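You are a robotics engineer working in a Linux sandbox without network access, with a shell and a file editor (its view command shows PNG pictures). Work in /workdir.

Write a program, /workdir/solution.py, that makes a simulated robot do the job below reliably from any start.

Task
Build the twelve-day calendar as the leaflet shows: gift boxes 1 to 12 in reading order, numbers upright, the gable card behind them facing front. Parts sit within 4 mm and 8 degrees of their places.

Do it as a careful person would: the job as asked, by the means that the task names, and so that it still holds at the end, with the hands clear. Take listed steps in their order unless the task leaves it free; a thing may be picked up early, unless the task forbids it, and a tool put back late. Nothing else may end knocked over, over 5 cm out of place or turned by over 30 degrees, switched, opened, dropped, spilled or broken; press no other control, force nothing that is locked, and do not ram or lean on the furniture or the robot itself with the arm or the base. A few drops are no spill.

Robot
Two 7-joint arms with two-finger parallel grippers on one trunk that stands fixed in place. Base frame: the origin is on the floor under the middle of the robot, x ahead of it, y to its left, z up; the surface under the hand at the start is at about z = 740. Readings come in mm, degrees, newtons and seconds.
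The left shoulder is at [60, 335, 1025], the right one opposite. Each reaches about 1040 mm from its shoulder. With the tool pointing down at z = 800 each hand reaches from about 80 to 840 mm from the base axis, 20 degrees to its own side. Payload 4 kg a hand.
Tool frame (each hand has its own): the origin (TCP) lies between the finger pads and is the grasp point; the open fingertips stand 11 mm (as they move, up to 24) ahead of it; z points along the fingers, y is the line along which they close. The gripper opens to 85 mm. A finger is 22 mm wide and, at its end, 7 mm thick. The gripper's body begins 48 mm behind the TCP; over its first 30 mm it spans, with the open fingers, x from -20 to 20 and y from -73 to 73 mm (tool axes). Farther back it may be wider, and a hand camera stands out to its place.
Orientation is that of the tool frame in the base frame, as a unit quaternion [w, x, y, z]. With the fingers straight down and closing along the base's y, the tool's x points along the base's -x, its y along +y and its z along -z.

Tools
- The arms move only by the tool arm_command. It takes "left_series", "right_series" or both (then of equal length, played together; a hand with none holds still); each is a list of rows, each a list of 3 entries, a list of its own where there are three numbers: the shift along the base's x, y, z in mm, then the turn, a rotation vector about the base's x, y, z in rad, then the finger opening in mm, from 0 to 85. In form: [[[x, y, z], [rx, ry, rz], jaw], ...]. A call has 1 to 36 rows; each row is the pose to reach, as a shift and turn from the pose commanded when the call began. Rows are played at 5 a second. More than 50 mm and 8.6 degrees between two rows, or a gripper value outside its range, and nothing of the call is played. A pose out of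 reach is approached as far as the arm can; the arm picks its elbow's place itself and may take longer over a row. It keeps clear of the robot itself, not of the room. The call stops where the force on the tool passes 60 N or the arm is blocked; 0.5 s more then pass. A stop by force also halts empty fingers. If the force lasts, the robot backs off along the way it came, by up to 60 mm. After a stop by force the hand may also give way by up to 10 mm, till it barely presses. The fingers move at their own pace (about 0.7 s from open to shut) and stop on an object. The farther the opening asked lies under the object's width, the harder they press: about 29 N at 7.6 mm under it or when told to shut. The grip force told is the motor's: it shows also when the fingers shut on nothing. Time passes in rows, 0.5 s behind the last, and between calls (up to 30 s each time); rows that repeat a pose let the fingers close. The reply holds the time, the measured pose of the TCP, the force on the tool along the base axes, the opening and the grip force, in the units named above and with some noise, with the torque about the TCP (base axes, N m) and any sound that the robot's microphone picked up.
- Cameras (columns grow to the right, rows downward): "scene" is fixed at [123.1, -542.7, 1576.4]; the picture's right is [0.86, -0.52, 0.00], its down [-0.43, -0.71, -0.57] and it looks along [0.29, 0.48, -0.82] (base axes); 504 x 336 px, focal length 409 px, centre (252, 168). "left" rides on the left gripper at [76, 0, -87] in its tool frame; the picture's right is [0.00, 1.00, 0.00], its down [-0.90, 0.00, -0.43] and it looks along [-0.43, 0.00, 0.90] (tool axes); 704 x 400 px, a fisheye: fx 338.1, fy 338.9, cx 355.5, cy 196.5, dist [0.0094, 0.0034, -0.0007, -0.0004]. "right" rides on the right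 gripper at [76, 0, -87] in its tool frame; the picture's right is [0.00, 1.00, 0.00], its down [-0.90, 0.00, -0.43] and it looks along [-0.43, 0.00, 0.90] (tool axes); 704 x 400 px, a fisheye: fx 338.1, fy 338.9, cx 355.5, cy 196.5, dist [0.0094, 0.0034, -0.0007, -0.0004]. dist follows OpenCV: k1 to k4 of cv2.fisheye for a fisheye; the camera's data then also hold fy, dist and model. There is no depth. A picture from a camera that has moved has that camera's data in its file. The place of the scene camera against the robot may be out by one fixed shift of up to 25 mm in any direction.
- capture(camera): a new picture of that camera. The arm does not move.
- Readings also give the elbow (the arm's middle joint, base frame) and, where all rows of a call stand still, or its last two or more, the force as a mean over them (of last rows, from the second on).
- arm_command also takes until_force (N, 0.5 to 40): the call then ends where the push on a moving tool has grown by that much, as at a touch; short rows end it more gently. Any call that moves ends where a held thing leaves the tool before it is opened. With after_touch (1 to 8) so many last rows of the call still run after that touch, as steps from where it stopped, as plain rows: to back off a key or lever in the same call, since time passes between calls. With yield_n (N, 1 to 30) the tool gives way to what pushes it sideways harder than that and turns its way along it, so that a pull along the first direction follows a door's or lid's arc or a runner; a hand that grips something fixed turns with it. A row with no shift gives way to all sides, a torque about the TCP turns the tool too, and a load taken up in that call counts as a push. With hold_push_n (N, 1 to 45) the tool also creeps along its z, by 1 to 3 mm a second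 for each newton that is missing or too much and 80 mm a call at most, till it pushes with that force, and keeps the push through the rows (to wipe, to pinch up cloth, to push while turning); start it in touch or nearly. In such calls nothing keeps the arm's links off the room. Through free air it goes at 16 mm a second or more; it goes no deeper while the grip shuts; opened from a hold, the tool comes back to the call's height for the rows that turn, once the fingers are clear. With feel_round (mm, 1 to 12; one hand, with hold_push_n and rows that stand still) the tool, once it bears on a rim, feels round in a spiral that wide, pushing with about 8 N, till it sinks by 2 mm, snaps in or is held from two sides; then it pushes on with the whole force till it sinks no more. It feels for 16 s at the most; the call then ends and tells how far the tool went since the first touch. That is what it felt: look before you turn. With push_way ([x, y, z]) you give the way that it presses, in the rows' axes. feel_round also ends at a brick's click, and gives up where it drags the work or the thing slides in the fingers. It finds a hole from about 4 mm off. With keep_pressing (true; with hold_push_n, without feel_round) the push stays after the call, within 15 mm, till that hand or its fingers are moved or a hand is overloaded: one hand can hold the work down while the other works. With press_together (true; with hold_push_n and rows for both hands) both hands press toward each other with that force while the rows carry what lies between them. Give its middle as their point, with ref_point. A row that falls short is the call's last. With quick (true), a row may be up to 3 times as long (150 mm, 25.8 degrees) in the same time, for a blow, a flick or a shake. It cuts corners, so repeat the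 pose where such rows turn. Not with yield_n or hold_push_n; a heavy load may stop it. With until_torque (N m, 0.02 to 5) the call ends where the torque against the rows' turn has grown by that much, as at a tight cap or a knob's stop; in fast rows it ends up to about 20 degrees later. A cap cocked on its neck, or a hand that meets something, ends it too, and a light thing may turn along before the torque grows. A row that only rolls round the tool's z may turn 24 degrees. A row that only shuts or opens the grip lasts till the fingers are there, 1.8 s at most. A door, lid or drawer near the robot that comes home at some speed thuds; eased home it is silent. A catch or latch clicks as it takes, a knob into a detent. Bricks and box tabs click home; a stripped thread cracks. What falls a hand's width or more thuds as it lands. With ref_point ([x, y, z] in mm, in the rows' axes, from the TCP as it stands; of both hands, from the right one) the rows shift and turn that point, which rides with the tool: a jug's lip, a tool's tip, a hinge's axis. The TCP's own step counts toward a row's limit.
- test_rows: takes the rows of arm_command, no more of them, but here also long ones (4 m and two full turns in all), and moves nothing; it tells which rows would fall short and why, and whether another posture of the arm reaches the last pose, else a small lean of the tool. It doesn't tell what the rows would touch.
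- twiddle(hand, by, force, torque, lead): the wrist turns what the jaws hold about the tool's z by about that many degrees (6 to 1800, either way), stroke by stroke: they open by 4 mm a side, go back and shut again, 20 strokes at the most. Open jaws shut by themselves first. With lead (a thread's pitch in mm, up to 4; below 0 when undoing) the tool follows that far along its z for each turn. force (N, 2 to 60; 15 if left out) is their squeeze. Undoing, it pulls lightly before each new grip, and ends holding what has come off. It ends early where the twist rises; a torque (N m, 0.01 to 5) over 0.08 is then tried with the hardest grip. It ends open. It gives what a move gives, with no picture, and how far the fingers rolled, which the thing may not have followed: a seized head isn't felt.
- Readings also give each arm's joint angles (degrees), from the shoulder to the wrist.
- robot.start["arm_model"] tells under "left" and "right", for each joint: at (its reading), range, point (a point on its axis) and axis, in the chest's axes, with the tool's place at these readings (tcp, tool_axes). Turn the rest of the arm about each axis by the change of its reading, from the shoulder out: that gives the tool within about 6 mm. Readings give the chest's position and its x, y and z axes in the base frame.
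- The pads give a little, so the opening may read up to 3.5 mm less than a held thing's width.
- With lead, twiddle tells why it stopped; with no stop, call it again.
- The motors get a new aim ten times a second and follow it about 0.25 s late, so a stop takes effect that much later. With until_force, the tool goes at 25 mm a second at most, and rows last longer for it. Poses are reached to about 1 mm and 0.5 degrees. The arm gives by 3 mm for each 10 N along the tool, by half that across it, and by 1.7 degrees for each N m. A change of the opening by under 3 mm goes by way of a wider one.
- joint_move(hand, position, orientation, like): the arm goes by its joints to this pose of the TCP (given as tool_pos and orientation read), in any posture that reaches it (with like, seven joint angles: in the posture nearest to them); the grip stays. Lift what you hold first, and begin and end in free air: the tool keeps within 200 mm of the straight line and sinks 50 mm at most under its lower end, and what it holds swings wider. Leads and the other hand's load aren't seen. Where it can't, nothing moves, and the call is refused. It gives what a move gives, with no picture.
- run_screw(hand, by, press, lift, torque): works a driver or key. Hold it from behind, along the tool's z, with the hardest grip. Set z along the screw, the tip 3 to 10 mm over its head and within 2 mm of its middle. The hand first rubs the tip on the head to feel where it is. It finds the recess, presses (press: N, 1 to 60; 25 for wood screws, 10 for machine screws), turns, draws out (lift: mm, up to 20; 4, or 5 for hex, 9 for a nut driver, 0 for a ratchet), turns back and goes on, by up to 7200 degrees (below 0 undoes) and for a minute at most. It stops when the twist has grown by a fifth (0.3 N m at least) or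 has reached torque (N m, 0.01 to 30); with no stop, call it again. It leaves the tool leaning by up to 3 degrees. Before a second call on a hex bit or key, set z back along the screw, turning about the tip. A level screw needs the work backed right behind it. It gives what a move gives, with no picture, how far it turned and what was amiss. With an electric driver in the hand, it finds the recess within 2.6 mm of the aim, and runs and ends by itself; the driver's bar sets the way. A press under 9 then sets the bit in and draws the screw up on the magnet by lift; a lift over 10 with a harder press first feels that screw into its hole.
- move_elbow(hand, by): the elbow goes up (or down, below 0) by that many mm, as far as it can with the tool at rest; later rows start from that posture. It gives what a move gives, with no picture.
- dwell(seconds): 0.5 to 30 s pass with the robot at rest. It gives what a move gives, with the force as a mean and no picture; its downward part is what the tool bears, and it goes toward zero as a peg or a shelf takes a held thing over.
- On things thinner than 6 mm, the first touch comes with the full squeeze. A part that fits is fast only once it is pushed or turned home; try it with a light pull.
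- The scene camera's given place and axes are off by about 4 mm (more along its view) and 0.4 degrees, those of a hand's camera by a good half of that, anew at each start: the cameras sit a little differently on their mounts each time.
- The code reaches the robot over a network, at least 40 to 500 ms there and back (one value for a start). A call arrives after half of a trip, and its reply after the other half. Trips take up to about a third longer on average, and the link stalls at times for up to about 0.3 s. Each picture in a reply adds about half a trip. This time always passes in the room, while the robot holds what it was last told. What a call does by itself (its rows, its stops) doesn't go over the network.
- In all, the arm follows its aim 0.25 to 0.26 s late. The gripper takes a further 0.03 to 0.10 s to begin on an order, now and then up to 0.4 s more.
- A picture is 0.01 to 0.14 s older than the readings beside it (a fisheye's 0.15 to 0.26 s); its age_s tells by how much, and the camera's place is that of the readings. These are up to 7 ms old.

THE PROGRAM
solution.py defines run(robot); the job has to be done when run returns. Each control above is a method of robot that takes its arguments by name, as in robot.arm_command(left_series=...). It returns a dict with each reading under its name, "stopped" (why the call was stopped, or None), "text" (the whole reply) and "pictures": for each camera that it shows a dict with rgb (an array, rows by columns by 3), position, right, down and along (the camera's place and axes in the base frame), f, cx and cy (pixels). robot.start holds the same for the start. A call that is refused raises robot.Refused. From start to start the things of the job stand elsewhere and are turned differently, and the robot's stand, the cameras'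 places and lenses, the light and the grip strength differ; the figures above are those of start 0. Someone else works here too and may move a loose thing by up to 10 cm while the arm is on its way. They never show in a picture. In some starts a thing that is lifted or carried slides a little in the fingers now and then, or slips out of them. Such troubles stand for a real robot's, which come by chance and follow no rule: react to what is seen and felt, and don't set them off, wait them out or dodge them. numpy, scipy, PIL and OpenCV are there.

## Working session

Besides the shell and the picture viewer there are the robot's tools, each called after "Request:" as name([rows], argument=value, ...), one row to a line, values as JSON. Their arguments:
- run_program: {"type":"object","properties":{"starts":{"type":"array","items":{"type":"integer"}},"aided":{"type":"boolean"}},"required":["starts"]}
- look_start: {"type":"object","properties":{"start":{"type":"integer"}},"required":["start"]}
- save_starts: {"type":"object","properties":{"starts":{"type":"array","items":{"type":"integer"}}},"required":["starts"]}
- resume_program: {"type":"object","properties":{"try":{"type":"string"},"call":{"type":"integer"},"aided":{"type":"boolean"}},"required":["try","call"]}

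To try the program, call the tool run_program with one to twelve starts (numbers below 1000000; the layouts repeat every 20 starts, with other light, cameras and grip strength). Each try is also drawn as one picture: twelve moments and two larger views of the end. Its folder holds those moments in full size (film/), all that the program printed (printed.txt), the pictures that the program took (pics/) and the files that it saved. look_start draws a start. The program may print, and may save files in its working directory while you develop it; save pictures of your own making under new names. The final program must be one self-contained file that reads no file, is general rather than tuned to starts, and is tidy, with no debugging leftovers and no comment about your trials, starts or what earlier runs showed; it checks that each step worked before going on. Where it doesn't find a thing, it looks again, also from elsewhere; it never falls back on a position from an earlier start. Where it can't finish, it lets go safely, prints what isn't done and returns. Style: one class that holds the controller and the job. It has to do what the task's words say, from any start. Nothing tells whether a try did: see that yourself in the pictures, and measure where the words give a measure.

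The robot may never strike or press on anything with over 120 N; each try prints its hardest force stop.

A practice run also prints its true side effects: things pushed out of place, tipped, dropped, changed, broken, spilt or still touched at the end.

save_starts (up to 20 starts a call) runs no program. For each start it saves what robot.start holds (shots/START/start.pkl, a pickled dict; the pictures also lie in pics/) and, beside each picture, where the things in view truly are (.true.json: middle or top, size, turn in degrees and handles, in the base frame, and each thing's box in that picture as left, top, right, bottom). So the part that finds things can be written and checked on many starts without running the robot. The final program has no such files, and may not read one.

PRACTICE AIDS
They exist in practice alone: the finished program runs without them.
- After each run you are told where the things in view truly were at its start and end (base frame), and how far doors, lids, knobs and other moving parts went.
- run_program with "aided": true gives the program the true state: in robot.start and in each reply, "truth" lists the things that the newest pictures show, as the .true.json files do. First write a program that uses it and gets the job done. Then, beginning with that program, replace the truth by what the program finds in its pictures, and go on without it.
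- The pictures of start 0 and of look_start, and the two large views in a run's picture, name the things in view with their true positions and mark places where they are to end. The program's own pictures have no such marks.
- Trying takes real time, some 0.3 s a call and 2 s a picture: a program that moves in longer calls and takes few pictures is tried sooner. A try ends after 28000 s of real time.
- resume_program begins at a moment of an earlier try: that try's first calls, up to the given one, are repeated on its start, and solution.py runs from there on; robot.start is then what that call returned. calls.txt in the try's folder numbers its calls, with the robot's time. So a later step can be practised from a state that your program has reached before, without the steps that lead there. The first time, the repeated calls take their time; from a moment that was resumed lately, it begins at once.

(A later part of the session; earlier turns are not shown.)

```bash
cd /workdir; cat src/b_see.py
```

```text
    # ------------------------------------------------------------------ pictures

    def shoot(self, hand):
        self.state = {**self.state, **self.robot.capture(camera=hand)}
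        return self.view_of(hand, self.state['pictures'][hand])

    def view_of(self, hand, picture):
        """A picture with its camera model and a mask of the pixels that show the room."""
        given = np.eye(4)
        axes = np.array([picture['right'], picture['down'], picture['along']]).T
        given[:3, :3] = Rotation.from_matrix(axes).as_matrix()
        given[:3, 3] = picture['position']
        view = SimpleNamespace(
            hand=hand, given=given, eye=given @ pose(*self.mount[hand]),
            tool=self.hand_pose(hand),
            rgb=picture['rgb'].astype(np.float32), dist=picture['dist'],
            focal=np.array([picture['f'], picture['fy']]),
            centre=np.array([picture['cx'], picture['cy']]))
        rows, columns = np.indices(view.rgb.shape[:2])
        view.free = (np.hypot(columns - view.centre[0], rows - view.centre[1]) < 345).astype(np.uint8)
        view.free[[0, 1, -2, -1]] = 0
        half = self.state[hand + '_grip_width'] / 2
        tip = -self.tip(2 * half)
        for side in (-1, 1):
            pad = grid((-12, 12), (side * half, side * (half + 8)), (tip, tip + 38))
            back = grid((-10, 10), (side * (half + 5), side * (half + 17)), (tip + 34,))
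            knuckle = grid((-21, 21), (side * (half + 1), side * (half + 30)), (tip + 38,))
            root = grid((-21, 21), (side * 8, side * 73), (62,))
            self.hide(view, placed(view.tool, np.vstack([pad, back])), 3)
            self.hide(view, placed(view.tool, np.vstack([knuckle, root])))
        self.hide(view, placed(view.tool, grid((-21, 21), (-30, 30), (48, 62))))
        if hand not in self.white:
            self.white[hand] = self.neutral_colour(view)
        view.rgb /= self.white[hand]
        return view

    def neutral_colour(self, view):
        """The camera's colour cast, from the least coloured part of the work area."""
        colours, seen = self.colours(view, grid(range(300, 700, 6), range(-400, 400, 6), (MAT_Z,)))
        colours = colours[seen & (colours.min(1) > 60) & (colours.max(1) < 250)]
        white = np.ones(3, np.float32)
        if len(colours) < 200:
            return white
        for _ in range(3):
            tint = np.ptp(np.log(colours / white), axis=1)
            grey = colours[tint <= np.percentile(tint, 30)]
            white = np.median(grey / grey.mean(1, keepdims=True), axis=0)
        return white

    def hide(self, view, corners, margin=6):
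        """Masks a convex body out of a view."""
        ring = self.outline(view, corners)
        steps = np.linspace(0, 1, 8, endpoint=False)[:, None]
        border = np.vstack([corners[a] + steps * (corners[b] - corners[a])
                            for a, b in zip(ring, np.roll(ring, -1))])
        polygon = [self.project(view, border).round().astype(np.int32)]
        cv2.fillPoly(view.free, polygon, 0)
        cv2.polylines(view.free, polygon, True, 0, 2 * margin)

    @staticmethod
    def project(view, points):
        local = (points - view.eye[:3, 3]) @ view.eye[:3, :3]
        radius = np.hypot(local[..., 0], local[..., 1]) + 1e-9
        angle = np.minimum(np.arctan2(radius, local[..., 2]), 1.7)
        bent = angle * np.polyval([*view.dist[::-1], 1.], angle ** 2)
        return local[..., :2] * (bent / radius)[..., None] * view.focal + view.centre

    @staticmethod
    def pixels(view, spots):
        """Interpolated colours at picture coordinates, and which of them show the room."""
        height, width = view.free.shape
        u = np.clip(spots[..., 0], 0, width - 1.001)
        v = np.clip(spots[..., 1], 0, height - 1.001)
        i, j = v.astype(int), u.astype(int)
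        a, b = (v - i)[..., None], (u - j)[..., None]
        upper = view.rgb[i, j] * (1 - b) + view.rgb[i, j + 1] * b
        lower = view.rgb[i + 1, j] * (1 - b) + view.rgb[i + 1, j + 1] * b
        seen = (view.free[i, j] > 0) & (u == spots[..., 0]) & (v == spots[..., 1])
        return upper * (1 - a) + lower * a, seen

    def colours(self, view, points):
        return self.pixels(view, self.project(view, points))

    @staticmethod
    def likeness(colours, material):
        """How much each colour looks like a material, from 0 to 1."""
        red, green, blue = np.moveaxis(np.log(colours + 4.), -1, 0)
        if material == 'blue':
            return np.clip((np.minimum(blue - green, blue - red - .08) - .1) / .1, 0, 1)
        if material in ('pale', 'dark'):
            return np.minimum(red, np.minimum(green, blue)) / (.3 if material == 'pale' else -.3)
        if material == 'red':
            return np.clip((red - green - .4) / .25, 0, 1)
        return np.clip((red - blue - .14) / .14, 0, 1)

    @staticmethod
    def floor_plan(centre, half, step, height):
        """Points of a level raster, x along the columns and y along the rows."""
        xs = centre[0] + np.arange(-half[0], half[0] + step / 2, step)
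        ys = centre[1] + np.arange(-half[1], half[1] + step / 2, step)
        return np.stack(np.broadcast_arrays(xs[None, :], ys[:, None], height), -1)

    def search(self, views, material, height, inside, outside, step=3.):
        """The level pose at which a pattern of a material fits best, and its score (at most 1)."""
        plan = self.floor_plan((520, 0), (360, 600), step, height)
        total, count = np.zeros(plan.shape[:2]), np.zeros(plan.shape[:2])
        for view in views:
            colours, seen = self.colours(view, plan)
            weight = seen / np.linalg.norm(plan - view.eye[:3, 3], axis=-1) ** 6
            total += weight * (self.likeness(colours, material) - .5)
            count += weight
        evidence = cv2.GaussianBlur((total / (count + 1e-30)).astype(np.float32), (0, 0), .7)
        half = int(np.linalg.norm(outside, axis=1).max() / step) + 2
        best = (-1., None)
        for yaw in range(0, 360, 3):
            kernel = np.zeros((2 * half + 1,) * 2, np.float32)
            for points, sign in ((inside, 1.), (outside, -1.)):
                cells = (placed(pose(yaw=yaw), points)[:, :2] / step).round().astype(int) + half
                np.add.at(kernel, (cells[:, 1], cells[:, 0]), sign / len(points))
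            response = cv2.filter2D(evidence, -1, kernel, borderType=cv2.BORDER_CONSTANT)
            _, score, _, (column, row) = cv2.minMaxLoc(response)
            if score > best[0]:
                best = (score, pose(*plan[row, column], yaw))
        return best[1], best[0]

    # ------------------------------------------------------------------ outlines

    @staticmethod
    def outline(view, corners):
        """The corners on a convex body's outline, in order round it."""
        rays = corners - view.eye[:3, 3]
        rays /= np.linalg.norm(rays, axis=1, keepdims=True)
        ahead = rays.mean(0) / np.linalg.norm(rays.mean(0))
        across = np.cross(view.eye[:3, 1], ahead)
        flat = rays @ np.stack([across, np.cross(ahead, across)], 1)
        flat /= np.maximum(rays @ ahead, 1e-2)[:, None]
        return cv2.convexHull(1000 * flat.astype(np.float32), returnPoints=False).ravel()

    def trace(self, view, where, shape, reach):
        """Looks across the expected outline of a shape for the place where its material ends.

        Gives the outline's points (part axes), where they were seen, the outward directions
        in the picture, and how many points were in view.
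        """
        edges = shape.edges
        if edges is None:
            ring = shape.corners[self.outline(view, placed(where, shape.corners))]
            edges = np.stack([ring, np.roll(ring, -1, 0)], 1)
        lengths = np.linalg.norm(np.diff(self.project(view, placed(where, edges)), axis=1), axis=2)
        counts = np.maximum(lengths.ravel() // 4, 1).astype(int)
        along = np.concatenate([(np.arange(count) + 1) / (count + 1) for count in counts])
        first, last = np.moveaxis(np.repeat(edges, counts, 0), 1, 0)
        points = first + along[:, None] * (last - first)
        spots = self.project(view, placed(where, points))
        tangent = self.project(view, placed(where, points + .001 * (last - first))) - spots
        normal = tangent[:, ::-1] * [1, -1] / (np.linalg.norm(tangent, axis=1, keepdims=True) + 1e-12)
        steps = np.arange(-reach - 3, reach + 3.1, .5)
        colours, seen = self.pixels(view, spots[:, None] + steps[:, None] * normal[:, None])
        change = np.linalg.norm(gaussian_filter1d(colours, 1.5, axis=1, order=1), axis=2)
        ends = np.ones_like(change)
        if shape.material:
            like = self.likeness(colours, shape.material)
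            ends = np.clip(np.roll(like, 4, 1) - np.roll(like, -5, 1), 0, 1)
        peak = (change >= np.roll(change, 1, 1)) & (change > np.roll(change, -1, 1))
        usable = peak & np.roll(seen, 4, 1) & np.roll(seen, -5, 1) & (np.abs(steps) <= reach)
        score = change * ends * usable * (1 - .4 * np.abs(steps) / reach)
        k, i = score.argmax(1).clip(1, len(steps) - 2), np.arange(len(points))
        before, top, after = change[i, k - 1], change[i, k], change[i, k + 1]
        shift = steps[k] + .25 * (before - after) / np.minimum(before - 2 * top + after, -1e-6)
        found = (score[i, k] > .8) & (ends[i, k] > .4)
        in_view = seen[:, np.abs(steps) <= 2.5].all(1).sum()
        return points[found], (spots + shift[:, None] * normal)[found], normal[found], in_view

    def misfit(self, view, where, traced):
        points, seen_at, normal, _ = traced
        return ((self.project(view, placed(where, points)) - seen_at) * normal).sum(1)

    def support(self, views, where, shapes):
        """How many points of some outlines are seen where a pose has them, and how many are in view."""
        agree = in_view = 0
        for view, shape in product(views, shapes):
            traced = self.trace(view, where, shape, 2)
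            agree += (np.abs(self.misfit(view, where, traced)) < 1.2).sum()
            in_view += traced[3]
        return agree, in_view

    def fit_outline(self, views, where, shapes, spread, reaches=(12, 6, 3)):
        """Fits a part's pose to its outline; gives it and the share of the outline that agrees."""
        x = np.zeros(7)
        pairs = list(product(views, shapes))
        for reach in reaches:
            traced = [self.trace(view, where @ pose(*x[:6]), part, reach) for view, part in pairs]

            def residual(x):
                return np.concatenate([self.misfit(view, where @ pose(*x[:6]), t)
                                       for (view, _), t in zip(pairs, traced)]) + x[6]

            x, errors = solve(residual, [*spread, .1], reach / 5, x)
        share = (np.abs(errors) < 1.2).sum() / max(sum(t[3] for t in traced), 30)
        return where @ pose(*x[:6]), share

    def fit_mounts(self, views, hand):
        """Finds how a camera sits on its hand from views of the frame from several sides."""
        x, frame = np.zeros(13), self.frame
        spread = [20, 20, FIXED, 10, FIXED, FIXED, 2.5, 2.5, 2.5, .08, .15, .15, .2]

        def seat(x):
            for view in views:
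                view.eye = view.given @ pose(*x[6:12])
            return frame @ pose(*x[:6])

        for reach in (14, 7, 3):
            traced = [self.trace(view, seat(x), FRAME, reach) for view in views]

            def residual(x):
                where = seat(x)
                return np.concatenate([self.misfit(view, where, t)
                                       for view, t in zip(views, traced)]) + x[12]

            x, errors = solve(residual, spread, reach / 5, x)
        if (np.abs(errors) < 1.2).sum() < .65 * sum(t[3] for t in traced):
            return False
        self.frame, self.mount[hand] = seat(x), x[6:12]
        return True

    def face_front(self, views, frame):
        """Of a frame pose and its half turn, the one with the card slot at the back."""
        along = np.arange(-70, 71, 7.)
        slot_ys = np.array([GRID_Y - PITCH / 2, GRID_Y + PITCH / 2])
        dark = np.vstack([grid(along, (CARD_SLOT_Y + 1.5,), (RIM,)), grid((-100, 100), slot_ys, (RIM,))])
        light = np.vstack([grid(along, (69,), (RIM,)), grid((-100, 100), -slot_ys, (RIM,))])

        def contrast(where):
            total = 0.
            for view in views:
                a, seen_a = self.colours(view, placed(where, light))
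                b, seen_b = self.colours(view, placed(where, dark))
                total += np.clip(np.log((a[:, 2] + 4) / (b[:, 2] + 4)), -.4, .4)[seen_a & seen_b].sum()
            return total

        return max((frame, frame @ pose(yaw=180)), key=contrast)

    def spot_frame(self, views):
        rim = np.vstack([grid(np.linspace(-98, 98, 40), (-81, 81)),
                         grid((-100, 100), np.linspace(-80, 80, 32))])
        frame, score = self.search(views, 'blue', MAT_Z + .7 * RIM, rim, rim * [1.2, 1.24, 1])
        frame[2, 3] = MAT_Z
        return frame if score > .5 else None

    def spot_rack(self, views, slots):
        """The rack with parts in the given slots; its origin is under the middle of its row."""
        inside = [grid((-15, 0, 15), np.arange(-135, 120, 10.))]
        outside = [grid((-65, -55, 55, 65), np.arange(-150, 101, RACK_PITCH))]
        for slot in slots:
            half = PLATE_OUTLINE[RACK_ORDER[slot]][1][0]
            y = (slot - 2.5) * RACK_PITCH
            if RACK_ORDER[slot] != 'card':
                xs = np.arange(45, half - 3, 3.)
                inside.append(grid(np.r_[xs, -xs], (y,)))
                outside.append(grid((-half - 14, -half - 8, half + 8, half + 14), (y,)))
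        rack, score = self.search(views, 'wood', MAT_Z + RACK_BOARD + 15, np.vstack(inside),
                                  np.vstack(outside))
        rack[2, 3] = MAT_Z + RACK_BOARD
        return rack if score > .5 else None

    # ------------------------------------------------------------------ labels

    @staticmethod
    def draw_label(number, scale=8):
        """A box's label and its number as two layers, 64 mm square at 4 pixels a mm."""
        def cells(points):
            return ((np.reshape(points, (-1, 2)) + 32) * scale * 16 - 8).round().astype(np.int32)

        shape, digits = np.zeros((2, 64 * scale, 64 * scale), np.uint8)
        if number <= 6:
            cv2.fillPoly(shape, [cells(HOUSE)], 255, shift=4)
        else:
            turn = np.linspace(0, 2 * np.pi, 60)
            cv2.fillPoly(shape, [cells(15.55 * np.c_[np.cos(turn), np.sin(turn)] + [0, -3])], 255,
                         shift=4)
            cv2.fillPoly(shape, [cells([-4, 8, -4, 18.2, 4, 18.2, 4, 8])], 255, shift=4)
        text = str(number)
        size = 1. if len(text) == 1 else .9
        for k, digit in enumerate(text):
            middle = [(k - (len(text) - 1) / 2) * 11.8, -4]
            strokes = [cells(np.reshape(s, (-1, 2)) * size + middle) for s in DIGIT_STROKES[digit]]
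            cv2.polylines(digits, strokes, False, 255, round(2.3 * size * scale), shift=4)
        layers = np.dstack([shape, digits]).astype(np.float32) / 255
        return cv2.resize(layers, (256, 256), interpolation=cv2.INTER_AREA)

    def label_layers(self, number, points, blur):
        layers = cv2.GaussianBlur(self.labels[number], (0, 0), 4 * blur)
        spots = ((points[..., :2] + 32) * 4 - .5).astype(np.float32).reshape(-1, points.shape[-2], 2)
        return cv2.remap(layers, spots, None, cv2.INTER_LINEAR).reshape(*points.shape[:-1], 2)

    def turned_labels(self):
        """Unit patterns of every label on a disc, for turns in steps of 6 degrees."""
        square = self.floor_plan((0, 0), (21, 21), 1.5, 0.)
        disc = np.hypot(square[..., 0], square[..., 1]) <= 21.1
        turned = np.stack([placed(pose(yaw=-yaw), square[disc]) for yaw in range(0, 360, 6)])
        bank = np.stack([self.label_layers(n, turned, .9) @ [1., -1.] for n in BOX_COLOUR])
        bank -= bank.mean(-1, keepdims=True)
        return disc, (bank / np.linalg.norm(bank, axis=-1, keepdims=True)).astype(np.float32)

    def read_lid(self, view, where, number):
        """How well a lid shows a label (at most 1), and its shades: body, label, number."""
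        colours, seen = self.colours(view, placed(where, LID_POINTS))
        terms = np.c_[np.ones(len(LID_POINTS)), self.label_layers(number, LID_POINTS, .6),
                      LID_POINTS[:, :2] / 20][seen]
        if seen.mean() < .7:
            return 0., None
        shades = np.linalg.lstsq(terms, colours[seen], rcond=None)[0]
        pattern = (terms[:, 1:3] @ shades[1:3]).var(0).sum()
        return pattern / (pattern + (colours[seen] - terms @ shades).var(0).sum() + 30), shades

    @staticmethod
    def colour_match(shades, number):
        """How well a lid's fitted shades (body, label, number) suit a box, from 0 to 1."""
        body, label = shades[0], shades[0] + shades[1]
        if (BOX_COLOUR[number] == 'white') != (label.sum() < body.sum()):
            return 0.
        if BOX_COLOUR[number] == 'white':
            return 1.
        red, green, blue = body / np.maximum(label, 1) * [1., 1., .95]
        hue = np.degrees(np.arctan2(np.sqrt(3) * (green - blue), 2 * red - green - blue))
        return float(np.exp(-(wrap(hue - HUE[BOX_COLOUR[number]]) / 45) ** 2))

    def spot_boxes(self, view, height=MAT_Z + BOX_HEIGHT):
        """The upright boxes in a view, each with its pose and its score for every number."""
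        disc, bank = self.label_bank
        span = min(1.25 * (view.eye[2, 3] - height), 420)
        plan = self.floor_plan(view.eye[:2, 3], (span, span), 1.5, height)
        colours, seen = self.colours(view, plan)
        pale = cv2.GaussianBlur(colours.min(-1).astype(np.float32), (0, 0), .5)
        area = disc.astype(np.float32)
        mean = cv2.filter2D(pale, -1, area / area.sum())
        energy = cv2.filter2D(pale ** 2, -1, area) - area.sum() * mean ** 2
        strength = np.zeros_like(pale)
        for pattern in (*bank[:6, ::3].mean(0), *bank[6:, ::3].mean(0)):
            kernel = np.zeros_like(area)
            kernel[disc] = pattern / np.linalg.norm(pattern)
            strength = np.maximum(strength, np.abs(cv2.filter2D(pale, -1, kernel)))
        strength /= np.sqrt(np.maximum(energy, 0) + area.sum() * 8 ** 2)
        strength *= cv2.filter2D(seen.astype(np.float32), -1, area / area.sum(),
                                 borderType=cv2.BORDER_CONSTANT) > .97
        windows = np.lib.stride_tricks.sliding_window_view(np.pad(pale, 16, 'edge'), disc.shape)
        signs = np.array([-1. if colour == 'white' else 1. for colour in BOX_COLOUR.values()])
        found = []
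        for _ in range(30):
            _, best, _, (column, row) = cv2.minMaxLoc(strength)
            if best < .6:
                break
            cv2.circle(strength, (column, row), 8, 0, -1)
            patches = windows[row:row + 5, column:column + 5][..., disc].reshape(-1, disc.sum())
            patches = patches - patches.mean(1, keepdims=True)
            fits = bank @ (patches / np.linalg.norm(patches, axis=1, keepdims=True)).T
            fits *= signs[:, None, None]
            index, turn, shift = np.unravel_index(fits.argmax(), fits.shape)
            if fits.max() < .68:
                continue
            centre = plan[row, column] + 1.5 * np.array([shift % 5 - 2, shift // 5 - 2, 0])
            where, share = self.fit_outline([view], pose(*centre, 6. * turn), [LABEL[index + 1]],
                                            (3, 3, FIXED, 3, FIXED, FIXED), (4, 2))
            match, shades = self.read_lid(view, where, index + 1)
            if match < .65:
                continue
            cv2.circle(strength, (column, row), 22, 0, -1)
            reading = fits.max((1, 2)) - fits.max()
            scores = {n: match * self.colour_match(shades, n) * np.exp(6 * reading[n - 1])
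                      for n in BOX_COLOUR}
            found.append(SimpleNamespace(where=where, scores=scores))
        return found

    def name_boxes(self, views, height=MAT_Z + BOX_HEIGHT):
        """Numbers and poses of the loose boxes in some views, each number given once."""
        places, taken = [], [self.boxes[n] for n in self.seated]
        for box in sorted((box for view in views for box in self.spot_boxes(view, height)),
                          key=lambda box: -max(box.scores.values())):
            if all(apart(where, box.where) > 30 for where in taken + [p.where for p in places]):
                places.append(box)
        loose = [n for n in BOX_COLOUR if n not in self.seated]
        table = np.reshape([[place.scores[n] for n in loose] for place in places], (-1, len(loose)))
        return {loose[k]: places[i].where for i, k in zip(*linear_sum_assignment(-table))
                if table[i, k] > .4}

    # ------------------------------------------------------------------ readings

    def hand_pose(self, hand):
        w, x, y, z = self.state[hand + '_orientation']
        matrix = pose(*self.state[hand + '_tool_pos'])
        matrix[:3, :3] = Rotation.from_quat([x, y, z, w]).as_matrix() @ TOOL_DOWN
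        return matrix

    @staticmethod
    def tip(opening):
        """How far the fingertips stand ahead of the TCP."""
        return float(np.interp(opening, *TIP_BY_OPENING))
```

```bash
cd /workdir; cat src/c_move.py
```

```text
    # ------------------------------------------------------------------ motion

    @staticmethod
    def stretch(hand, where):
        """The distance from the shoulder to the wrist."""
        return np.linalg.norm(placed(where, (0, 0, WRIST)) - SHOULDER[hand])

    @staticmethod
    def bearing(hand, point):
        """The yaw at which the wrist is in the middle of its range."""
        dx, dy = point[:2] - SHOULDER[hand][:2]
        return 180. + np.degrees(np.arctan2(dy, dx))

    def twist(self, hand, where):
        """How far the wrist is turned from the middle of its range."""
        return wrap(coords(where)[3] - self.bearing(hand, where[:3, 3]))

    def strain(self, hand, where, rise):
        """The cost of taking a hand to a pose from that far above it."""
        twist = abs(self.twist(hand, where))
        if self.stretch(hand, pose(z=rise) @ where) > ARM_REACH or twist > WRIST_TURN:
            return np.inf
        return max(twist - 110, 0) ** 2 / 100

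    def pulled_in(self, hand, where):
        """The pose, shifted toward the shoulder as far as its reach asks."""
        where = where.copy()
        for _ in range(200):
            if self.stretch(hand, where) <= ARM_REACH:
                break
            toward = SHOULDER[hand][:2] - where[:2, 3]
            where[:2, 3] += 2 * toward / np.linalg.norm(toward)
        return where

    def move(self, hand, *targets, jaw=None, step=40., touch=None, rest=1):
        """Takes a hand through some poses; False if a touch or a blockage ended the move."""
        if jaw is not None:
            self.jaw[hand] = float(jaw)
        path, last = [], self.aim[hand]
        for target in targets:
            a, b = coords(last), coords(target)
            for end, where in ((a, last), (b, target)):
                end[3] = self.bearing(hand, end) + self.twist(hand, where)
            count = int(np.ceil(max(np.linalg.norm((b - a)[:3]) / step,
                                    np.linalg.norm((b - a)[3:]) / 8, 1)))
            path += [pose(*(a + (b - a) * (k + 1) / count)) for k in range(count)]
            last = target
        path += [last] * rest
        for first in range(0, len(path), 36):
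            base, part = self.aim[hand], path[first:first + 36]
            rows = [[(p[:3, 3] - base[:3, 3]).tolist(),
                     Rotation.from_matrix(p[:3, :3] @ base[:3, :3].T).as_rotvec().tolist(),
                     self.jaw[hand]] for p in part]
            guard = {'until_force': touch} if touch else {}
            self.state = self.robot.arm_command(**{hand + '_series': rows}, **guard)
            if self.load and self.state[self.load.hand + '_grip_width'] < self.load.least_width:
                self.load = None
            if self.state['stopped']:
                self.aim[hand] = self.hand_pose(hand)
                return False
            self.aim[hand] = part[-1]
        error = offset(last, self.hand_pose(hand))
        arrived = np.linalg.norm(error[:3]) < 8 and np.linalg.norm(error[3:]) < 4
        self.aim[hand] = last @ pose(*(error / 2 if arrived else error))
        return arrived

    def spiral(self, hand, goal, held, top, bottom, radius, touch=8):
        """Lowers a held part on a narrow spiral, which lets it find an opening.

        Gives the height over its goal at which it came to rest.
        """
        path = [pose(radius * np.cos(k * np.pi / 3), radius * np.sin(k * np.pi / 3), z)
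                for k, z in enumerate(np.arange(top, bottom, -.5))] + [pose(z=bottom)]
        self.move(hand, *(goal @ p @ np.linalg.inv(held) for p in path), step=8, touch=touch, rest=3)
        return offset(goal, self.hand_pose(hand) @ held)[2]

    def lower(self, hand, goal, held, bottom, touch):
        """Lowers a held part straight until it touches; gives its height over its goal."""
        self.move(hand, goal @ pose(z=bottom) @ np.linalg.inv(held), step=3.5, touch=touch)
        return offset(goal, self.hand_pose(hand) @ held)[2]

    def press(self, hand, top, force=9):
        """Presses shut fingertips on a top at a pose; gives how far above it they came to rest."""
        def cost(option):
            where = top @ pose(0, 0, 0, *option) @ pose(0, 3.5, self.tip(0))
            return (2 * abs(option[1]) + min(self.strain(hand, where, 30), 1000)
                    + abs(self.twist(hand, where) - self.twist(hand, self.aim[hand])) / 20)

        turn, lean = min(product((45, 135, 225, 315), (0, 10, -10, 20, -20)), key=cost)
        tips = np.linalg.inv(pose(0, 0, 9 * np.sin(np.radians(abs(lean))), turn, lean)
                             @ pose(0, 3.5, self.tip(0)))
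        above = top @ pose(z=32) @ np.linalg.inv(tips)
        self.travel(hand, above, self.aim[hand][2, 3], jaw=0)
        height = self.lower(hand, top, tips, -5, force)
        self.move(hand, above, rest=0)
        return height

    def set_jaw(self, hand, opening):
        """Opens or shuts the fingers where they are; gives the width that they then have."""
        self.jaw[hand] = float(opening)
        self.state = self.robot.arm_command(
            **{hand + '_series': [[[0., 0., 0.], [0., 0., 0.], self.jaw[hand]]] * 3})
        return self.state[hand + '_grip_width']

    def release(self, hand, opening, rise):
        self.set_jaw(hand, opening)
        self.load = None
        self.move(hand, pose(z=rise) @ self.aim[hand], step=15, rest=0)

    def put_back(self):
        """Puts whatever is held back where it was taken from."""
        if self.load:
            hand, home, held = self.load.hand, self.load.home, self.load.held
            self.move(hand, pose(z=40) @ self.aim[hand], step=5)
            self.travel(hand, home @ pose(z=BOX_HOVER) @ np.linalg.inv(held), 960)
            self.lower(hand, home, held, -3, 5)
            self.release(hand, self.state[hand + '_grip_width'] + 14, 40)

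    @staticmethod
    def at_height(where, z):
        where = where.copy()
        where[2, 3] = z
        return where

    def travel(self, hand, target, height=CRUISE, jaw=None):
        """Goes up to a height, across, and down to the target; backs off upward if it is stopped."""
        here = self.aim[hand]
        up, over = (self.pulled_in(hand, self.at_height(p, max(height, p[2, 3])))
                    for p in (here, target))
        if here[2, 3] < height - 1 and not self.move(hand, up, rest=0):
            return False
        if self.move(hand, *[over] * int(target[2, 3] < height - 1), target, jaw=jaw):
            return True
        self.move(hand, self.pulled_in(hand, pose(z=15) @ self.aim[hand]))
        return False

    def use(self, hand):
        """Makes room for one hand, or for none, by parking the one in use."""
        if self.active not in (None, hand):
            self.travel(self.active, pose(*PARK[self.active]), 960, jaw=85)
        self.active = hand

    def look(self, hand, point, distance, yaw=180., pitch=8., slant=12., jaw=85):
        """A picture of a point from that far above it and at a slant from the vertical."""
        self.use(hand)
        back = placed(pose(yaw=yaw), (-distance * np.tan(np.radians(slant)), 0, distance))
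        self.travel(hand, self.pulled_in(hand, pose(*(point + back), yaw, pitch) @ pose(*-CAMERA)),
                    jaw=jaw)
        return self.shoot(hand)

    def glances(self, hand, point, jaw=62):
        """Pictures of a point: one from where the hand is, then some from around it, past any glare."""
        yield self.shoot(hand)
        yaw = coords(self.aim[hand])[3]
        for shift in ((70, 0), (10, 75), (10, -75)):
            where = self.at_height(pose(*point, yaw) @ pose(*shift), max(CRUISE + 20, point[2] + 110))
            self.travel(hand, self.pulled_in(hand, where), jaw=jaw)
            yield self.shoot(hand)

    def sweep(self, near):
        """Pictures of the whole table, one after another, beginning near a point."""
        points = grid((380, 580), (-420, -200, 20, 240, 420), (MAT_Z,))
        for point in sorted(points, key=lambda p: np.linalg.norm(p - near)):
            yield self.look('left' if point[1] > 0 else 'right', point, 340)
```

```bash
cd /workdir; sed -n 1,300p src/d_job.py
```

```text
    # ------------------------------------------------------------------ survey

    def take_posture(self):
        """Brings both arms into an elbow-up posture with the wrists in mid range."""
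        for hand in HANDS:
            self.state = self.robot.joint_move(
                hand=hand, position=[400, SHOULDER[hand][1], 1030], orientation=[0, 1, 0, 0],
                like=[0, 5, 0, 100, 0, 75, 0])
            self.aim[hand] = self.hand_pose(hand)

    def find_frame(self, views):
        """Finds the frame anew in some views, by its rim or the boxes in it; False if they hide it."""
        guesses = [self.spot_frame(views)]
        for box in self.spot_boxes(views[0], MAT_Z + FLOOR + BOX_HEIGHT) if self.seated else ():
            number = max(box.scores, key=box.scores.get)
            if number in self.seated:
                guesses.append(box.where @ np.linalg.inv(self.cell(number)))
        frame, share = max((self.fit_outline(views, guess, [FRAME], ON_TABLE, (16, 8, 5))
                            for guess in guesses if guess is not None),
                           key=lambda fit: fit[1], default=(None, 0))
        if share < .25:
            return False
        if self.frame is not None and abs(offset(self.frame, frame)[3]) > 90:
            frame = frame @ pose(yaw=180)
        self.shift_frame(frame)
        return True

    def shift_frame(self, frame):
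        for number in self.seated:
            self.boxes[number] = frame @ np.linalg.inv(self.frame) @ self.boxes[number]
        self.frame = frame

    def search_frame(self):
        near = np.array([550, 0, MAT_Z]) if self.frame is None else self.frame[:3, 3]
        if not any(self.find_frame([view]) for view in self.sweep(near)):
            raise RuntimeError('the frame is not to be found')

    def frame_edges(self, view, axis):
        """The top edges of the frame, and of the dividers in it, that lie across one of its axes."""
        counts, middle = (4, 3), np.array([0, GRID_Y, RIM])
        across, along = np.eye(3)[axis], np.eye(3)[1 - axis]
        inner, outer = [], []
        for side in (-1, 1):
            run = np.outer((-1, 1), np.cross((0, 0, 1), side * across))
            for k, j in product(range(counts[axis]), range(counts[1 - axis])):
                if (axis, k + (side > 0)) in self.walls:
                    cell = (k - (counts[axis] - 1) / 2) * across + (j - (counts[1 - axis] - 1) / 2) * along
                    inner.append(middle + PITCH * cell + side * across * CELL / 2 + run * 20)
            half = np.array([FRAME_X, FRAME_Y, 0])
            if side * offset(self.frame, view.eye)[axis] < half[axis]:
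                outer.append((0, 0, RIM) + half * (side * across - run))
        return [SimpleNamespace(edges=np.array(edges), material=material)
                for edges, material in ((inner, 'pale'), (outer, 'blue'))]

    def track_labels(self, view):
        """Follows small shifts of the frame by the boxes in it; False if too few of them are seen."""
        labels = [SimpleNamespace(edges=placed(np.linalg.inv(self.frame) @ self.boxes[n], LABEL[n].edges),
                                  material=LABEL[n].material) for n in self.seated]
        if len(labels) < 3:
            return False
        frame, share = self.fit_outline([view], self.frame, labels, NEARLY_STILL, (9, 5, 3))
        seen = share > .4 and self.support([view], frame, labels)[0] > 60
        if seen:
            self.shift_frame(frame)
        return seen

    def track_frame(self, view):
        """Follows small shifts of the frame in a close picture; False if it is not seen there."""
        by_labels = self.track_labels(view)
        for number in self.seated:
            self.hide(view, placed(self.boxes[number], BOX_ABOVE_RIM), 1)
        edges = [self.frame_edges(view, axis) for axis in (0, 1)]
        frame, _ = self.fit_outline([view], self.frame, sum(edges, []), NEARLY_STILL,
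                                    (4, 2) if by_labels else (9, 5, 2))
        shift = offset(self.frame, frame)
        agree, seen = np.array([self.support([view], frame, shapes) for shapes in edges]).T
        if agree.sum() < 40 or ((seen > 30) & (agree < .4 * seen)).any():
            return by_labels
        shift[:2] *= agree > 12
        self.shift_frame(self.frame @ pose(*(shift / 3 if by_labels else shift)))
        return True

    def overlook_frame(self, hand):
        """Finds the frame anew from higher up, with whatever is in the hand."""
        for dx, dy in ((0, 0), (0, 120), (0, -120), (-120, 0)):
            view = self.look(hand, self.frame[:3, 3] + [dx, dy, 0], 340, jaw=None)
            if self.load:
                self.hide(view, placed(view.tool @ self.load.held, self.load.corners))
            if self.find_frame([view]):
                self.track_frame(view)
                return
        raise RuntimeError('the frame is not to be found')

    def frame_in_place(self, hand, view):
        """Updates the frame from a close picture; False if the hand has to follow it."""
        before = self.frame
        if self.track_frame(view):
            return apart(before, self.frame) < 8
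        self.overlook_frame(hand)
        return False

    def calibrate(self, hand):
        """Looks at the frame from three sides, to learn the camera's seat and the frame's pose."""
        for _ in range(3):
            middle = placed(self.frame, (0, 0, RIM))
            bearing = self.bearing(hand, middle)
            views = [self.look(hand, middle, distance, bearing + turn, pitch, 12 - pitch)
                     for turn, distance, pitch in ((-95, 200, -5), (0, 215, 10), (95, 200, -5))]
            self.frame, _ = self.fit_outline(views, self.frame, [FRAME], ON_TABLE, (24, 12))
            if self.fit_mounts(views, hand):
                self.frame = self.face_front(views, self.frame)
                return views
            if not self.find_frame(views[-1:]):
                self.search_frame()
        raise RuntimeError('the frame could not be measured')

    def survey(self):
        """Finds the frame, the rack and the boxes."""
        self.take_posture()
        views = []
        for hand, y in (('left', 220), ('right', -200)):
            self.move(hand, pose(600, y, 1130, 180, 5) @ pose(*-CAMERA))
            views.append(self.shoot(hand))
        self.active = 'left'
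        if not self.find_frame(views):
            self.search_frame()
        views += self.calibrate('right')
        views.append(self.look('right', placed(self.frame, (0, 0, 0)) + [-110, -150, 0], 320))
        views += self.calibrate('left')
        for view in views:
            view.eye = view.given @ pose(*self.mount[view.hand])
        self.update_boxes(views[:2] + views[5:6])
        if not self.find_rack(views[:2]):
            self.search_rack()
        corners = [placed(self.frame, FRAME.corners), placed(self.rack, grid((-40, 40), (-130, 130))),
                   *(placed(where, BOX_CORNERS) for where in self.boxes.values())]
        self.work_area = cv2.convexHull(np.vstack(corners)[:, :2].astype(np.float32))

    # ------------------------------------------------------------------ dividers and card

    @staticmethod
    def rack_place(slot):
        return pose(0, (slot - 2.5) * RACK_PITCH)

    def find_rack(self, views):
        """Finds the rack in some views and makes sure of it by a look at the card's red face."""
        rack = self.spot_rack(views, self.racked)
        if rack is None:
            return False
        yaw = min(coords(rack)[3] + np.array([0, 180]), key=lambda yaw: abs(wrap(yaw - 200)))
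        view = self.look('left', rack[:3, 3], 290, yaw, 15, 0)
        closer = self.spot_rack([view], self.racked)
        cards = [(rack if closer is None else closer) @ pose(yaw=yaw) @ self.rack_place(slot)
                 for yaw in (0, 180) for slot in (CARD - 1, CARD, CARD + 1)]
        card, share = max((self.fit_outline([view], card, [CARD_FACE], ON_TABLE, (14, 8, 4))
                           for card in cards), key=lambda fit: fit[1])
        if share > .35:
            self.rack = card @ np.linalg.inv(self.rack_place(CARD))
        return share > .35

    def search_rack(self):
        near = (self.frame if self.rack is None else self.rack)[:3, 3]
        if not any(self.find_rack([view]) for view in self.sweep(near)):
            raise RuntimeError('the rack is not to be found')

    def measure_racked(self, slot):
        """The pose of a part in the rack from a close look; None if it is not there."""
        kind = RACK_ORDER[slot]
        expected = self.rack @ self.rack_place(slot)
        yaw = coords(self.rack)[3] - 90
        if kind == 'card':
            view = self.look('left', placed(expected, (0, -75, 0)), 270, yaw, 15, 0)
            where, share = self.fit_outline([view], expected, [CARD_FACE], ON_TABLE)
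        else:
            view = self.look('left', placed(expected, (0, 0, 15)), 235, yaw, 0, 17)
            where, share = self.fit_outline([view], expected, [PLATE[kind]], ON_TABLE)
        if share < .35:
            return None
        self.rack = where @ np.linalg.inv(self.rack_place(slot))
        return where

    def meets_card(self, where):
        """Whether the gripper or its camera at this pose would meet the card in the rack."""
        x, y, z = placed(np.linalg.inv(where) @ self.rack @ self.rack_place(CARD), CARD_TOP).T
        knuckles = (np.abs(x) < 26) & (np.abs(y) < 76) & (z > 25)
        camera = (np.abs(x + 30) < 78) & (np.abs(y) < 48) & (z > 60)
        return CARD in self.racked and (knuckles | camera).any()

    def plan_plate(self, slot, source, seat):
        """The hand's pose in the plate's axes, and the plate's goal, that suit the arm best."""
        kind = RACK_ORDER[slot]
        top = PLATE_OUTLINE[kind][-1][1]
        along = 68. if slot == CARD - 1 else 25. if kind == 'long' else 0.
        depth = 12. if slot == CARD - 1 else 28. if kind == 'card' else 15.
        options = []
        for side, flip, lean in product((0, 180), (0,) if kind == 'card' else (0, 180),
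                                        (0, 10, -10, 20, -20)):
            grip = pose(yaw=side) @ pose(-along, 0, top - depth, 0, lean) @ pose(z=self.tip(0))
            goal = seat @ pose(yaw=flip)
            ends = (source @ pose(z=25) @ grip, goal @ pose(z=RIM + 10) @ grip)
            cost = abs(lean) + sum(3 * max(self.stretch('left', p) - ARM_REACH + 12, 0)
                                   + max(abs(self.twist('left', p)) - 110, 0) ** 2 / 50 for p in ends)
            cost += abs(self.twist('left', ends[0]) - self.twist('left', ends[1])) / 60
            cost += 40 * (slot != CARD and self.meets_card(goal @ grip))
            options.append((cost, grip, goal))
        return min(options, key=lambda option: option[0])[1:]

    def pick_plate(self, slot, place):
        """Takes a part out of the rack; gives its pose in the hand and its place in the frame."""
        hand = 'left'
        for _ in range(4):
            source = self.measure_racked(slot)
            if source is None:
                self.search_rack()
                continue
            grip, goal = self.plan_plate(slot, source, self.frame @ place)
            above = source @ pose(z=28) @ grip
            if not (self.travel(hand, above, 915, jaw=20) and self.move(hand, above)):
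                continue
            if self.move(hand, source @ grip, step=6, touch=4) and 1 < self.set_jaw(hand, 0) < 5:
                held = np.linalg.inv(self.hand_pose(hand)) @ source
                held[1, 3] = 0
                self.load = SimpleNamespace(hand=hand, home=source, held=held, least_width=1,
                                            corners=PLATE[RACK_ORDER[slot]].corners)
                self.move(hand, source @ pose(z=22) @ grip, step=8, rest=0)
                return held, np.linalg.inv(self.frame) @ goal
            self.set_jaw(hand, 20)
            self.move(hand, above)
        raise RuntimeError(f'a {NAMES[RACK_ORDER[slot]]} could not be taken from the rack')

    def aim_plate(self, hand, kind, held, place):
        """Brings a held part over its slot; gives its pose in the hand as seen there."""
        hover = pose(z=DEPTH + (30 if kind == 'card' else 20))
        height = MAT_Z + (70 if kind == 'card' else 130) - placed(held, PLATE[kind].corners)[:, 2].min()
        for _ in range(5):
            target = self.frame @ place @ hover @ np.linalg.inv(held)
            near = apart(target, self.aim[hand]) < 15
            arrived = self.load and self.travel(hand, target, 0 if near else height)
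            if not self.load:
                return None
            if not arrived:
                continue
            view = self.shoot(hand)
            where, share = self.fit_outline([view], view.tool @ held, [PLATE[kind]],
                                            (3, 1, FIXED, .3, FIXED, FIXED), (10, 5, 3))
            if share > .5:
                held = np.linalg.inv(view.tool) @ where
            self.hide(view, placed(where, PLATE[kind].corners))
            if self.frame_in_place(hand, view):
                return held
        raise RuntimeError(f'the {NAMES[kind]} could not be brought over its slot')

    def level_plate(self, hand, kind, held, place):
        """Sets a held part on the level tops beside its slot, which rights it in the fingers."""
        rest = self.frame @ place @ pose(0, -22, BOX_HEIGHT if kind == 'card' else DEPTH)
        above = rest @ pose(z=20) @ np.linalg.inv(held)
        self.move(hand, self.at_height(self.aim[hand], above[2, 3]), above, step=10)
        height = np.clip(self.lower(hand, rest, held, -8, 14), -6, 10)
        self.move(hand, above, step=10)
        return held @ pose(z=-height)

    def put_plate(self, hand, kind, held, place):
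        """Lowers a held part into its slot and lets go; False if it left the fingers on the way."""
        for radius in (2, 2.5, 3, 3.5, 3.5):
            held = self.aim_plate(hand, kind, held, place)
            if held is None:
                return False
            goal = self.frame @ place
            height = self.spiral(hand, goal, held, DEPTH + 6, DEPTH - 8, radius)
            hangs = abs(np.dot(self.state[hand + '_torque'], goal[:3, 1])) > .16
            if not self.load:
                break
            if height < DEPTH - 5.5 and not hangs:
                height = self.lower(hand, goal, held, -5, 10)
                if height > 6:
                    self.spiral(hand, goal, held, height, -3, 1, touch=14)
                break
            held = self.level_plate(hand, kind, held, place)
        else:
            raise RuntimeError(f'the {NAMES[kind]} does not go into its slot')
        self.release(hand, 16, 45)
        return True

    def seat_plate(self, hand, kind, place):
        """Presses a part home; True if its top is then felt at the right height."""
        half, shoulder = PLATE_OUTLINE[kind][2]
        top = pose(z=PLATE_OUTLINE[kind][-1][1])
        for force in (9, 14, 20):
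            height = self.press(hand, self.frame @ place @ top, force)
            if abs(height) < 2.5:
                return True
            self.overlook_frame(hand)
            for side in (-1, 1) if height > 0 and kind != 'card' else ():
                self.press(hand, self.frame @ place @ pose(side * (half - 14), 0, shoulder), force)
        return False

    def set_plate(self, slot, place):
        kind = RACK_ORDER[slot]
        for _ in range(4):
            held, turned = self.pick_plate(slot, place)
```

```bash
cd /workdir; sed -n 300,600p src/d_job.py
```

```text
            held, turned = self.pick_plate(slot, place)
            if self.put_plate('left', kind, held, turned):
                self.racked.remove(slot)
                if not self.seat_plate('left', kind, place):
                    raise RuntimeError(f'the {NAMES[kind]} does not sit in its slot')
                return
        raise RuntimeError(f'the {NAMES[kind]} keeps slipping from the fingers')

    def set_divider(self, slot, axis, line):
        """Sets a divider on a line of the grid; the lines are counted along one of the frame's axes."""
        place = pose((line - 2) * PITCH, GRID_Y, FLOOR, 90) if axis == 0 else \
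            pose(0, GRID_Y + (line - 1.5) * PITCH, FLOOR)
        self.set_plate(slot, place)
        self.walls.add((axis, line))

    # ------------------------------------------------------------------ boxes

    @staticmethod
    def cell(number):
        """Where a box's lid belongs in the frame."""
        row, column = divmod(number - 1, 4)
        return pose((column - 1.5) * PITCH, GRID_Y + (1 - row) * PITCH, FLOOR + BOX_HEIGHT)

    def update_boxes(self, views):
        """Takes over the loose boxes that some views show; gives their numbers."""
        found = self.name_boxes(views)
        self.boxes = {n: where for n, where in self.boxes.items()
                      if n in self.seated or all(apart(where, new) > 35 for new in found.values())}
        self.boxes.update(found)
        return set(found)

    def search_box(self, number):
        near = self.boxes.pop(number, self.frame)[:3, 3]
        if not any(number in self.update_boxes([view]) for view in self.sweep(near)):
            raise RuntimeError(f'box {number} is not to be found')

    def see_box_at(self, view, number, goal):
        """The pose of a box if a picture shows it at its goal, within the allowance; else None."""
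        where, share = self.fit_outline([view], goal, [LABEL[number]], ON_TABLE, (8, 4, 2))
        match, shades = self.read_lid(view, where, number)
        error = offset(goal, where)
        if (share > .6 and match > .5 and self.colour_match(shades, number) > .3
                and np.abs(error[:2]).max() < 3.5 and abs(error[3]) < 6):
            return where
        return None

    def obstacles(self, number):
        """Points on the level outlines of the things that fingers round a box could meet."""
        def ring(half_x, half_y):
            return np.vstack([grid(np.linspace(-half_x, half_x, int(half_x)), (-half_y, half_y)),
                              grid((-half_x, half_x), np.linspace(-half_y, half_y, int(half_y)))])

        points = [placed(where, ring(BOX / 2, BOX / 2))
                  for n, where in self.boxes.items() if n != number and n not in self.seated]
        return np.vstack([*points, placed(self.frame, ring(FRAME_X, FRAME_Y)),
                          placed(self.rack, ring(42, 140)),
                          placed(self.rack @ self.rack_place(CARD), ring(80, 3))])

    def finger_room(self, number, where):
        """The free gaps beside a box on the two sides where a hand at this pose has its fingers."""
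        points = placed(np.linalg.inv(where), self.obstacles(number))
        ys = points[np.abs(points[:, 0]) < 14, 1]
        return np.array([np.min(side * ys[side * ys > 0], initial=99.) for side in (1, -1)]) - BOX / 2

    def has_neighbour(self, number, grip):
        """Whether a seated box stands under a finger when this one is set in with that grip."""
        beside = [self.cell(number) @ pose(*(side * PITCH * grip[:3, 1])) for side in (-1, 1)]
        return any(apart(self.cell(n), where) < 20 for n in self.seated for where in beside)

    def box_options(self, number, source, goal, final):
        """Ways to take a box from one pose to another as (cost, hand, grip), best first."""
        options = []
        for hand, turn, lean in product(HANDS, (0, 90, 180, 270), (0, 14, -14)):
            grip = pose(0, 0, -BOX_GRIP, turn, lean) @ pose(z=self.tip(BOX))
            a, b = source @ grip, goal @ grip
            cost = self.strain(hand, a, BOX_HOVER) + self.strain(hand, b, BOX_HOVER) + 2 * abs(lean)
            if cost == np.inf or self.meets_card(a) or self.meets_card(b):
                continue
            room = self.finger_room(number, source @ pose(yaw=turn)).min()
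            if room > 9.5:
                cost += abs(self.twist(hand, a) - self.twist(hand, b)) / 30 + 3 * max(20 - room, 0)
                cost += 15 * (hand != self.active) + 8 * (final and self.has_neighbour(number, grip))
                options.append((cost, hand, grip))
        return sorted(options, key=lambda option: option[0])

    @staticmethod
    def over(base, point, half_x, half_y):
        return (np.abs(placed(np.linalg.inv(base), point)[:2]) < (half_x, half_y)).all()

    def free_spot(self, number):
        """A pose on the mat where a box can be put down and taken on to its cell, or None."""
        source, goal = self.boxes[number], self.frame @ self.cell(number)
        obstacles = self.obstacles(number)
        best = (np.inf, None)
        for point in grid(range(250, 800, 20), range(-450, 450, 20), (MAT_Z + BOX_HEIGHT,)):
            if (cv2.pointPolygonTest(self.work_area, tuple(point[:2]), True) < 20
                    or np.linalg.norm(obstacles[:, :2] - point[:2], axis=1).min() < 42
                    or self.over(self.frame, point, FRAME_X, FRAME_Y)
                    or self.over(self.rack, point, 80, 140)):
                continue
            for yaw in range(0, 360, 90):
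                spot = pose(*point, coords(self.frame)[3] + yaw)
                there = self.box_options(number, source, spot, False)
                onward = there and self.box_options(number, spot, goal, True)
                if onward:
                    cost = there[0][0] + onward[0][0] + apart(spot, source) / 50
                    best = min(best, (cost, spot), key=lambda option: option[0])
        return best[1]

    def pick_box(self, number, hand, grip):
        """Grips a box; gives its pose in the hand, or None if it has to be planned for anew."""
        self.use(hand)
        expected = self.boxes[number]
        if not self.travel(hand, expected @ pose(z=BOX_HOVER) @ grip, jaw=62):
            return None
        if not any(number in self.update_boxes([view]) for view in self.glances(hand, expected[:3, 3])):
            self.search_box(number)
            return None
        source = self.boxes[number]
        room = self.finger_room(number, source @ pose(yaw=coords(grip)[3]))
        if apart(expected, source) > 15 or abs(offset(expected, source)[3]) > 15 or room.min() < 9:
            return None
        play = np.clip((room - 7.5) / 2, 1, 7)
        grip = grip @ pose(y=(play[0] - play[1]) / 2)
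        above = source @ pose(z=19) @ grip
        if (self.travel(hand, above, self.aim[hand][2, 3], jaw=BOX + play.sum())
                and self.move(hand, source @ grip, step=5, touch=4)
                and abs(self.set_jaw(hand, 30) - BOX + 1) < 3):
            held = np.linalg.inv(self.hand_pose(hand)) @ source
            held = pose(held[0, 3], 0, held[2, 3]) @ np.linalg.inv(pose(0, 0, 0, *coords(grip)[3:]))
            self.load = SimpleNamespace(hand=hand, home=source, held=held, least_width=BOX - 6,
                                        corners=BOX_CORNERS)
            return held
        self.release(hand, BOX + play.sum(), BOX_HOVER)
        return None

    def see_held_box(self, view, number, held):
        """A held box's pose in the hand, from its squeezed label and its near lower edge."""
        turn = pose(yaw=90 * round(coords(np.linalg.inv(held))[3] / 90))
        squeeze = [1, np.clip(self.state[view.hand + '_grip_width'] / BOX, .96, 1), 1]
        lid = SimpleNamespace(edges=placed(turn.T, LABEL[number].edges) * squeeze,
                              material=LABEL[number].material)
        for slide in (0, -6, -12):
            where, _ = self.fit_outline([view], view.tool @ pose(z=slide) @ held @ turn, [lid],
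                                        (3, 1, 4, .4, FIXED, FIXED), (10, 5, 3))
            where, share = self.fit_outline([view], where, [lid, BOX_FOOT],
                                            (2, 1, 2, .4, .3, FIXED), (4, 2))
            if share > .7:
                return np.linalg.inv(view.tool) @ where @ turn.T
        return held

    def carry_height(self, hand, target, held):
        """The height of the hand at which a held box passes over everything on its way."""
        card = placed(self.rack @ self.rack_place(CARD), CARD_TOP)
        way = np.linspace(self.aim[hand][:2, 3], target[:2, 3], 30)
        past_card = np.linalg.norm(way[:, None] - card[:, :2], axis=2).min() < 60
        top = card[:, 2].max() if past_card else MAT_Z + FLOOR + BOX_HEIGHT
        return top + BOX_HOVER - held[2, 3]

    def aim_box(self, number, hand, held, spot):
        """Brings a held box over its cell or a spot; gives its pose in the hand as seen there."""
        for _ in range(5):
            goal = self.frame @ self.cell(number) if spot is None else spot
            target = goal @ pose(z=BOX_HOVER) @ np.linalg.inv(held)
            arrived = self.load and self.travel(hand, target, self.carry_height(hand, target, held))
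            if not self.load:
                return None
            if not arrived:
                continue
            view = self.shoot(hand)
            held = self.see_held_box(view, number, held)
            self.hide(view, placed(view.tool @ held, BOX_CORNERS))
            if spot is not None or self.frame_in_place(hand, view):
                return held
        raise RuntimeError(f'box {number} could not be brought over its place')

    def enter_cell(self, number, hand, held, radius):
        """Lowers a held box as deep into its cell as the fingers may go; False if it catches."""
        goal, grip = self.frame @ self.cell(number), np.linalg.inv(held)
        self.move(hand, goal @ pose(z=BOX_HEIGHT + 4) @ grip, rest=0)
        if self.spiral(hand, goal, held, DEPTH + 3, DEPTH - 6, radius, touch=7) > DEPTH - 3.5:
            return False
        bottom = -2.
        if self.has_neighbour(number, grip):
            bottom = 2.5 - placed(grip, grid((-11, 11), (0,), (-self.tip(BOX),)))[:, 2].min()
        return self.lower(hand, goal, held, bottom, 4) < max(bottom + 3, 18)

    def put_box(self, number, hand, held, spot):
        """Sets a held box into its cell, or onto a spot; False if it has to be picked anew."""
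        for radius in (1.2, 2.2, 3):
            held = self.aim_box(number, hand, held, spot)
            if held is None:
                return False
            if spot is None:
                placed_well = self.enter_cell(number, hand, held, radius)
            else:
                placed_well = self.lower(hand, spot, held, -2, 4) < 5
            if placed_well or not self.load:
                self.release(hand, 52, 20)
                return True
            self.move(hand, pose(z=30) @ self.aim[hand], step=10)
        self.put_back()
        return False

    def confirm_box(self, number, hand, grip):
        """Looks whether a box sits in its cell, and if so counts it as seated."""
        goal = self.frame @ self.cell(number)
        self.move(hand, goal @ pose(z=BOX_HOVER) @ grip, jaw=62)
        for view in self.glances(hand, goal[:3, 3]):
            bare = copy.deepcopy(view)
            self.hide(bare, placed(goal, BOX_ABOVE_RIM), 3)
            self.track_frame(bare)
            where = self.see_box_at(view, number, self.frame @ self.cell(number))
            if where is not None:
                self.boxes[number] = where
                self.seated.add(number)
                return True
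        return False

    def set_box(self, number):
        """Brings a box into its cell, by way of a free spot where no single grip reaches."""
        for _ in range(10):
            if number not in self.boxes:
                self.search_box(number)
            source, goal, spot = self.boxes[number], self.frame @ self.cell(number), None
            options = self.box_options(number, source, goal, True)
            if not options:
                spot = self.free_spot(number)
                if spot is None:
                    break
                options = self.box_options(number, source, spot, False)
            _, hand, grip = options[0]
            held = self.pick_box(number, hand, grip)
            if held is None:
                continue
            if not self.put_box(number, hand, held, spot):
                self.boxes[number] = self.hand_pose(hand)
            elif spot is not None:
                self.boxes[number] = spot
                continue
            elif self.confirm_box(number, hand, grip):
                return
            self.search_box(number)
        raise RuntimeError(f'box {number} could not be set in')

    # ------------------------------------------------------------------ the job

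    def inspect(self):
        """Looks the finished calendar over from its front; gives what is not seen to be right."""
        unseen, card_seen = set(BOX_COLOUR), False
        hand = self.active
        for dx, dy, distance in ((0, -20, 250), (-110, -70, 220), (110, -70, 220), (0, -120, 190), (60, 50, 220)):
            front = coords(self.frame)[3] + 90
            yaw = min((front, front + 90, front - 90),
                      key=lambda yaw: max(abs(wrap(yaw - self.bearing(hand, self.frame[:3, 3]))), 140))
            view = self.look(hand, placed(self.frame, (dx, dy, FLOOR + BOX_HEIGHT)), distance, yaw, 10, 8)
            card = self.frame @ CARD_PLACE
            where, share = self.fit_outline([view], card, [CARD_GABLE], (3, 1, 3, 1, FIXED, FIXED), (6, 3))
            card_seen |= share > .5 and np.abs(offset(card, where)[:4]).max() < 4
            unseen = {n for n in unseen if self.see_box_at(view, n, self.frame @ self.cell(n)) is None}
            if card_seen and not unseen:
                break
            self.track_frame(view)
        return [f'box {n}' for n in sorted(unseen)] + [NAMES['card']] * (not card_seen)

    def build(self):
        steps = [('survey of the kit', self.survey),
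                 ('back long divider', partial(self.set_divider, 3, 1, 2)),
                 ('front long divider', partial(self.set_divider, 4, 1, 1)),
                 *((f'short divider {line}', partial(self.set_divider, 3 - line, 0, line))
                   for line in (1, 2, 3)),
                 *((f'box {number}', partial(self.set_box, number)) for number in BOX_COLOUR),
                 (NAMES['card'], partial(self.set_plate, CARD, CARD_PLACE))]
        try:
            while steps:
                steps[0][1]()
                del steps[0]
            doubts = self.inspect()
            print('Not seen in place: ' + ', '.join(doubts) if doubts else 'The calendar is built.')
        except (RuntimeError, self.robot.Refused) as trouble:
            print(f'Stopped: {trouble}. Not done:', ', '.join(name for name, _ in steps) or 'final look')
        self.put_back()
        self.use(None)


def run(robot):
    Calendar(robot).build()
```

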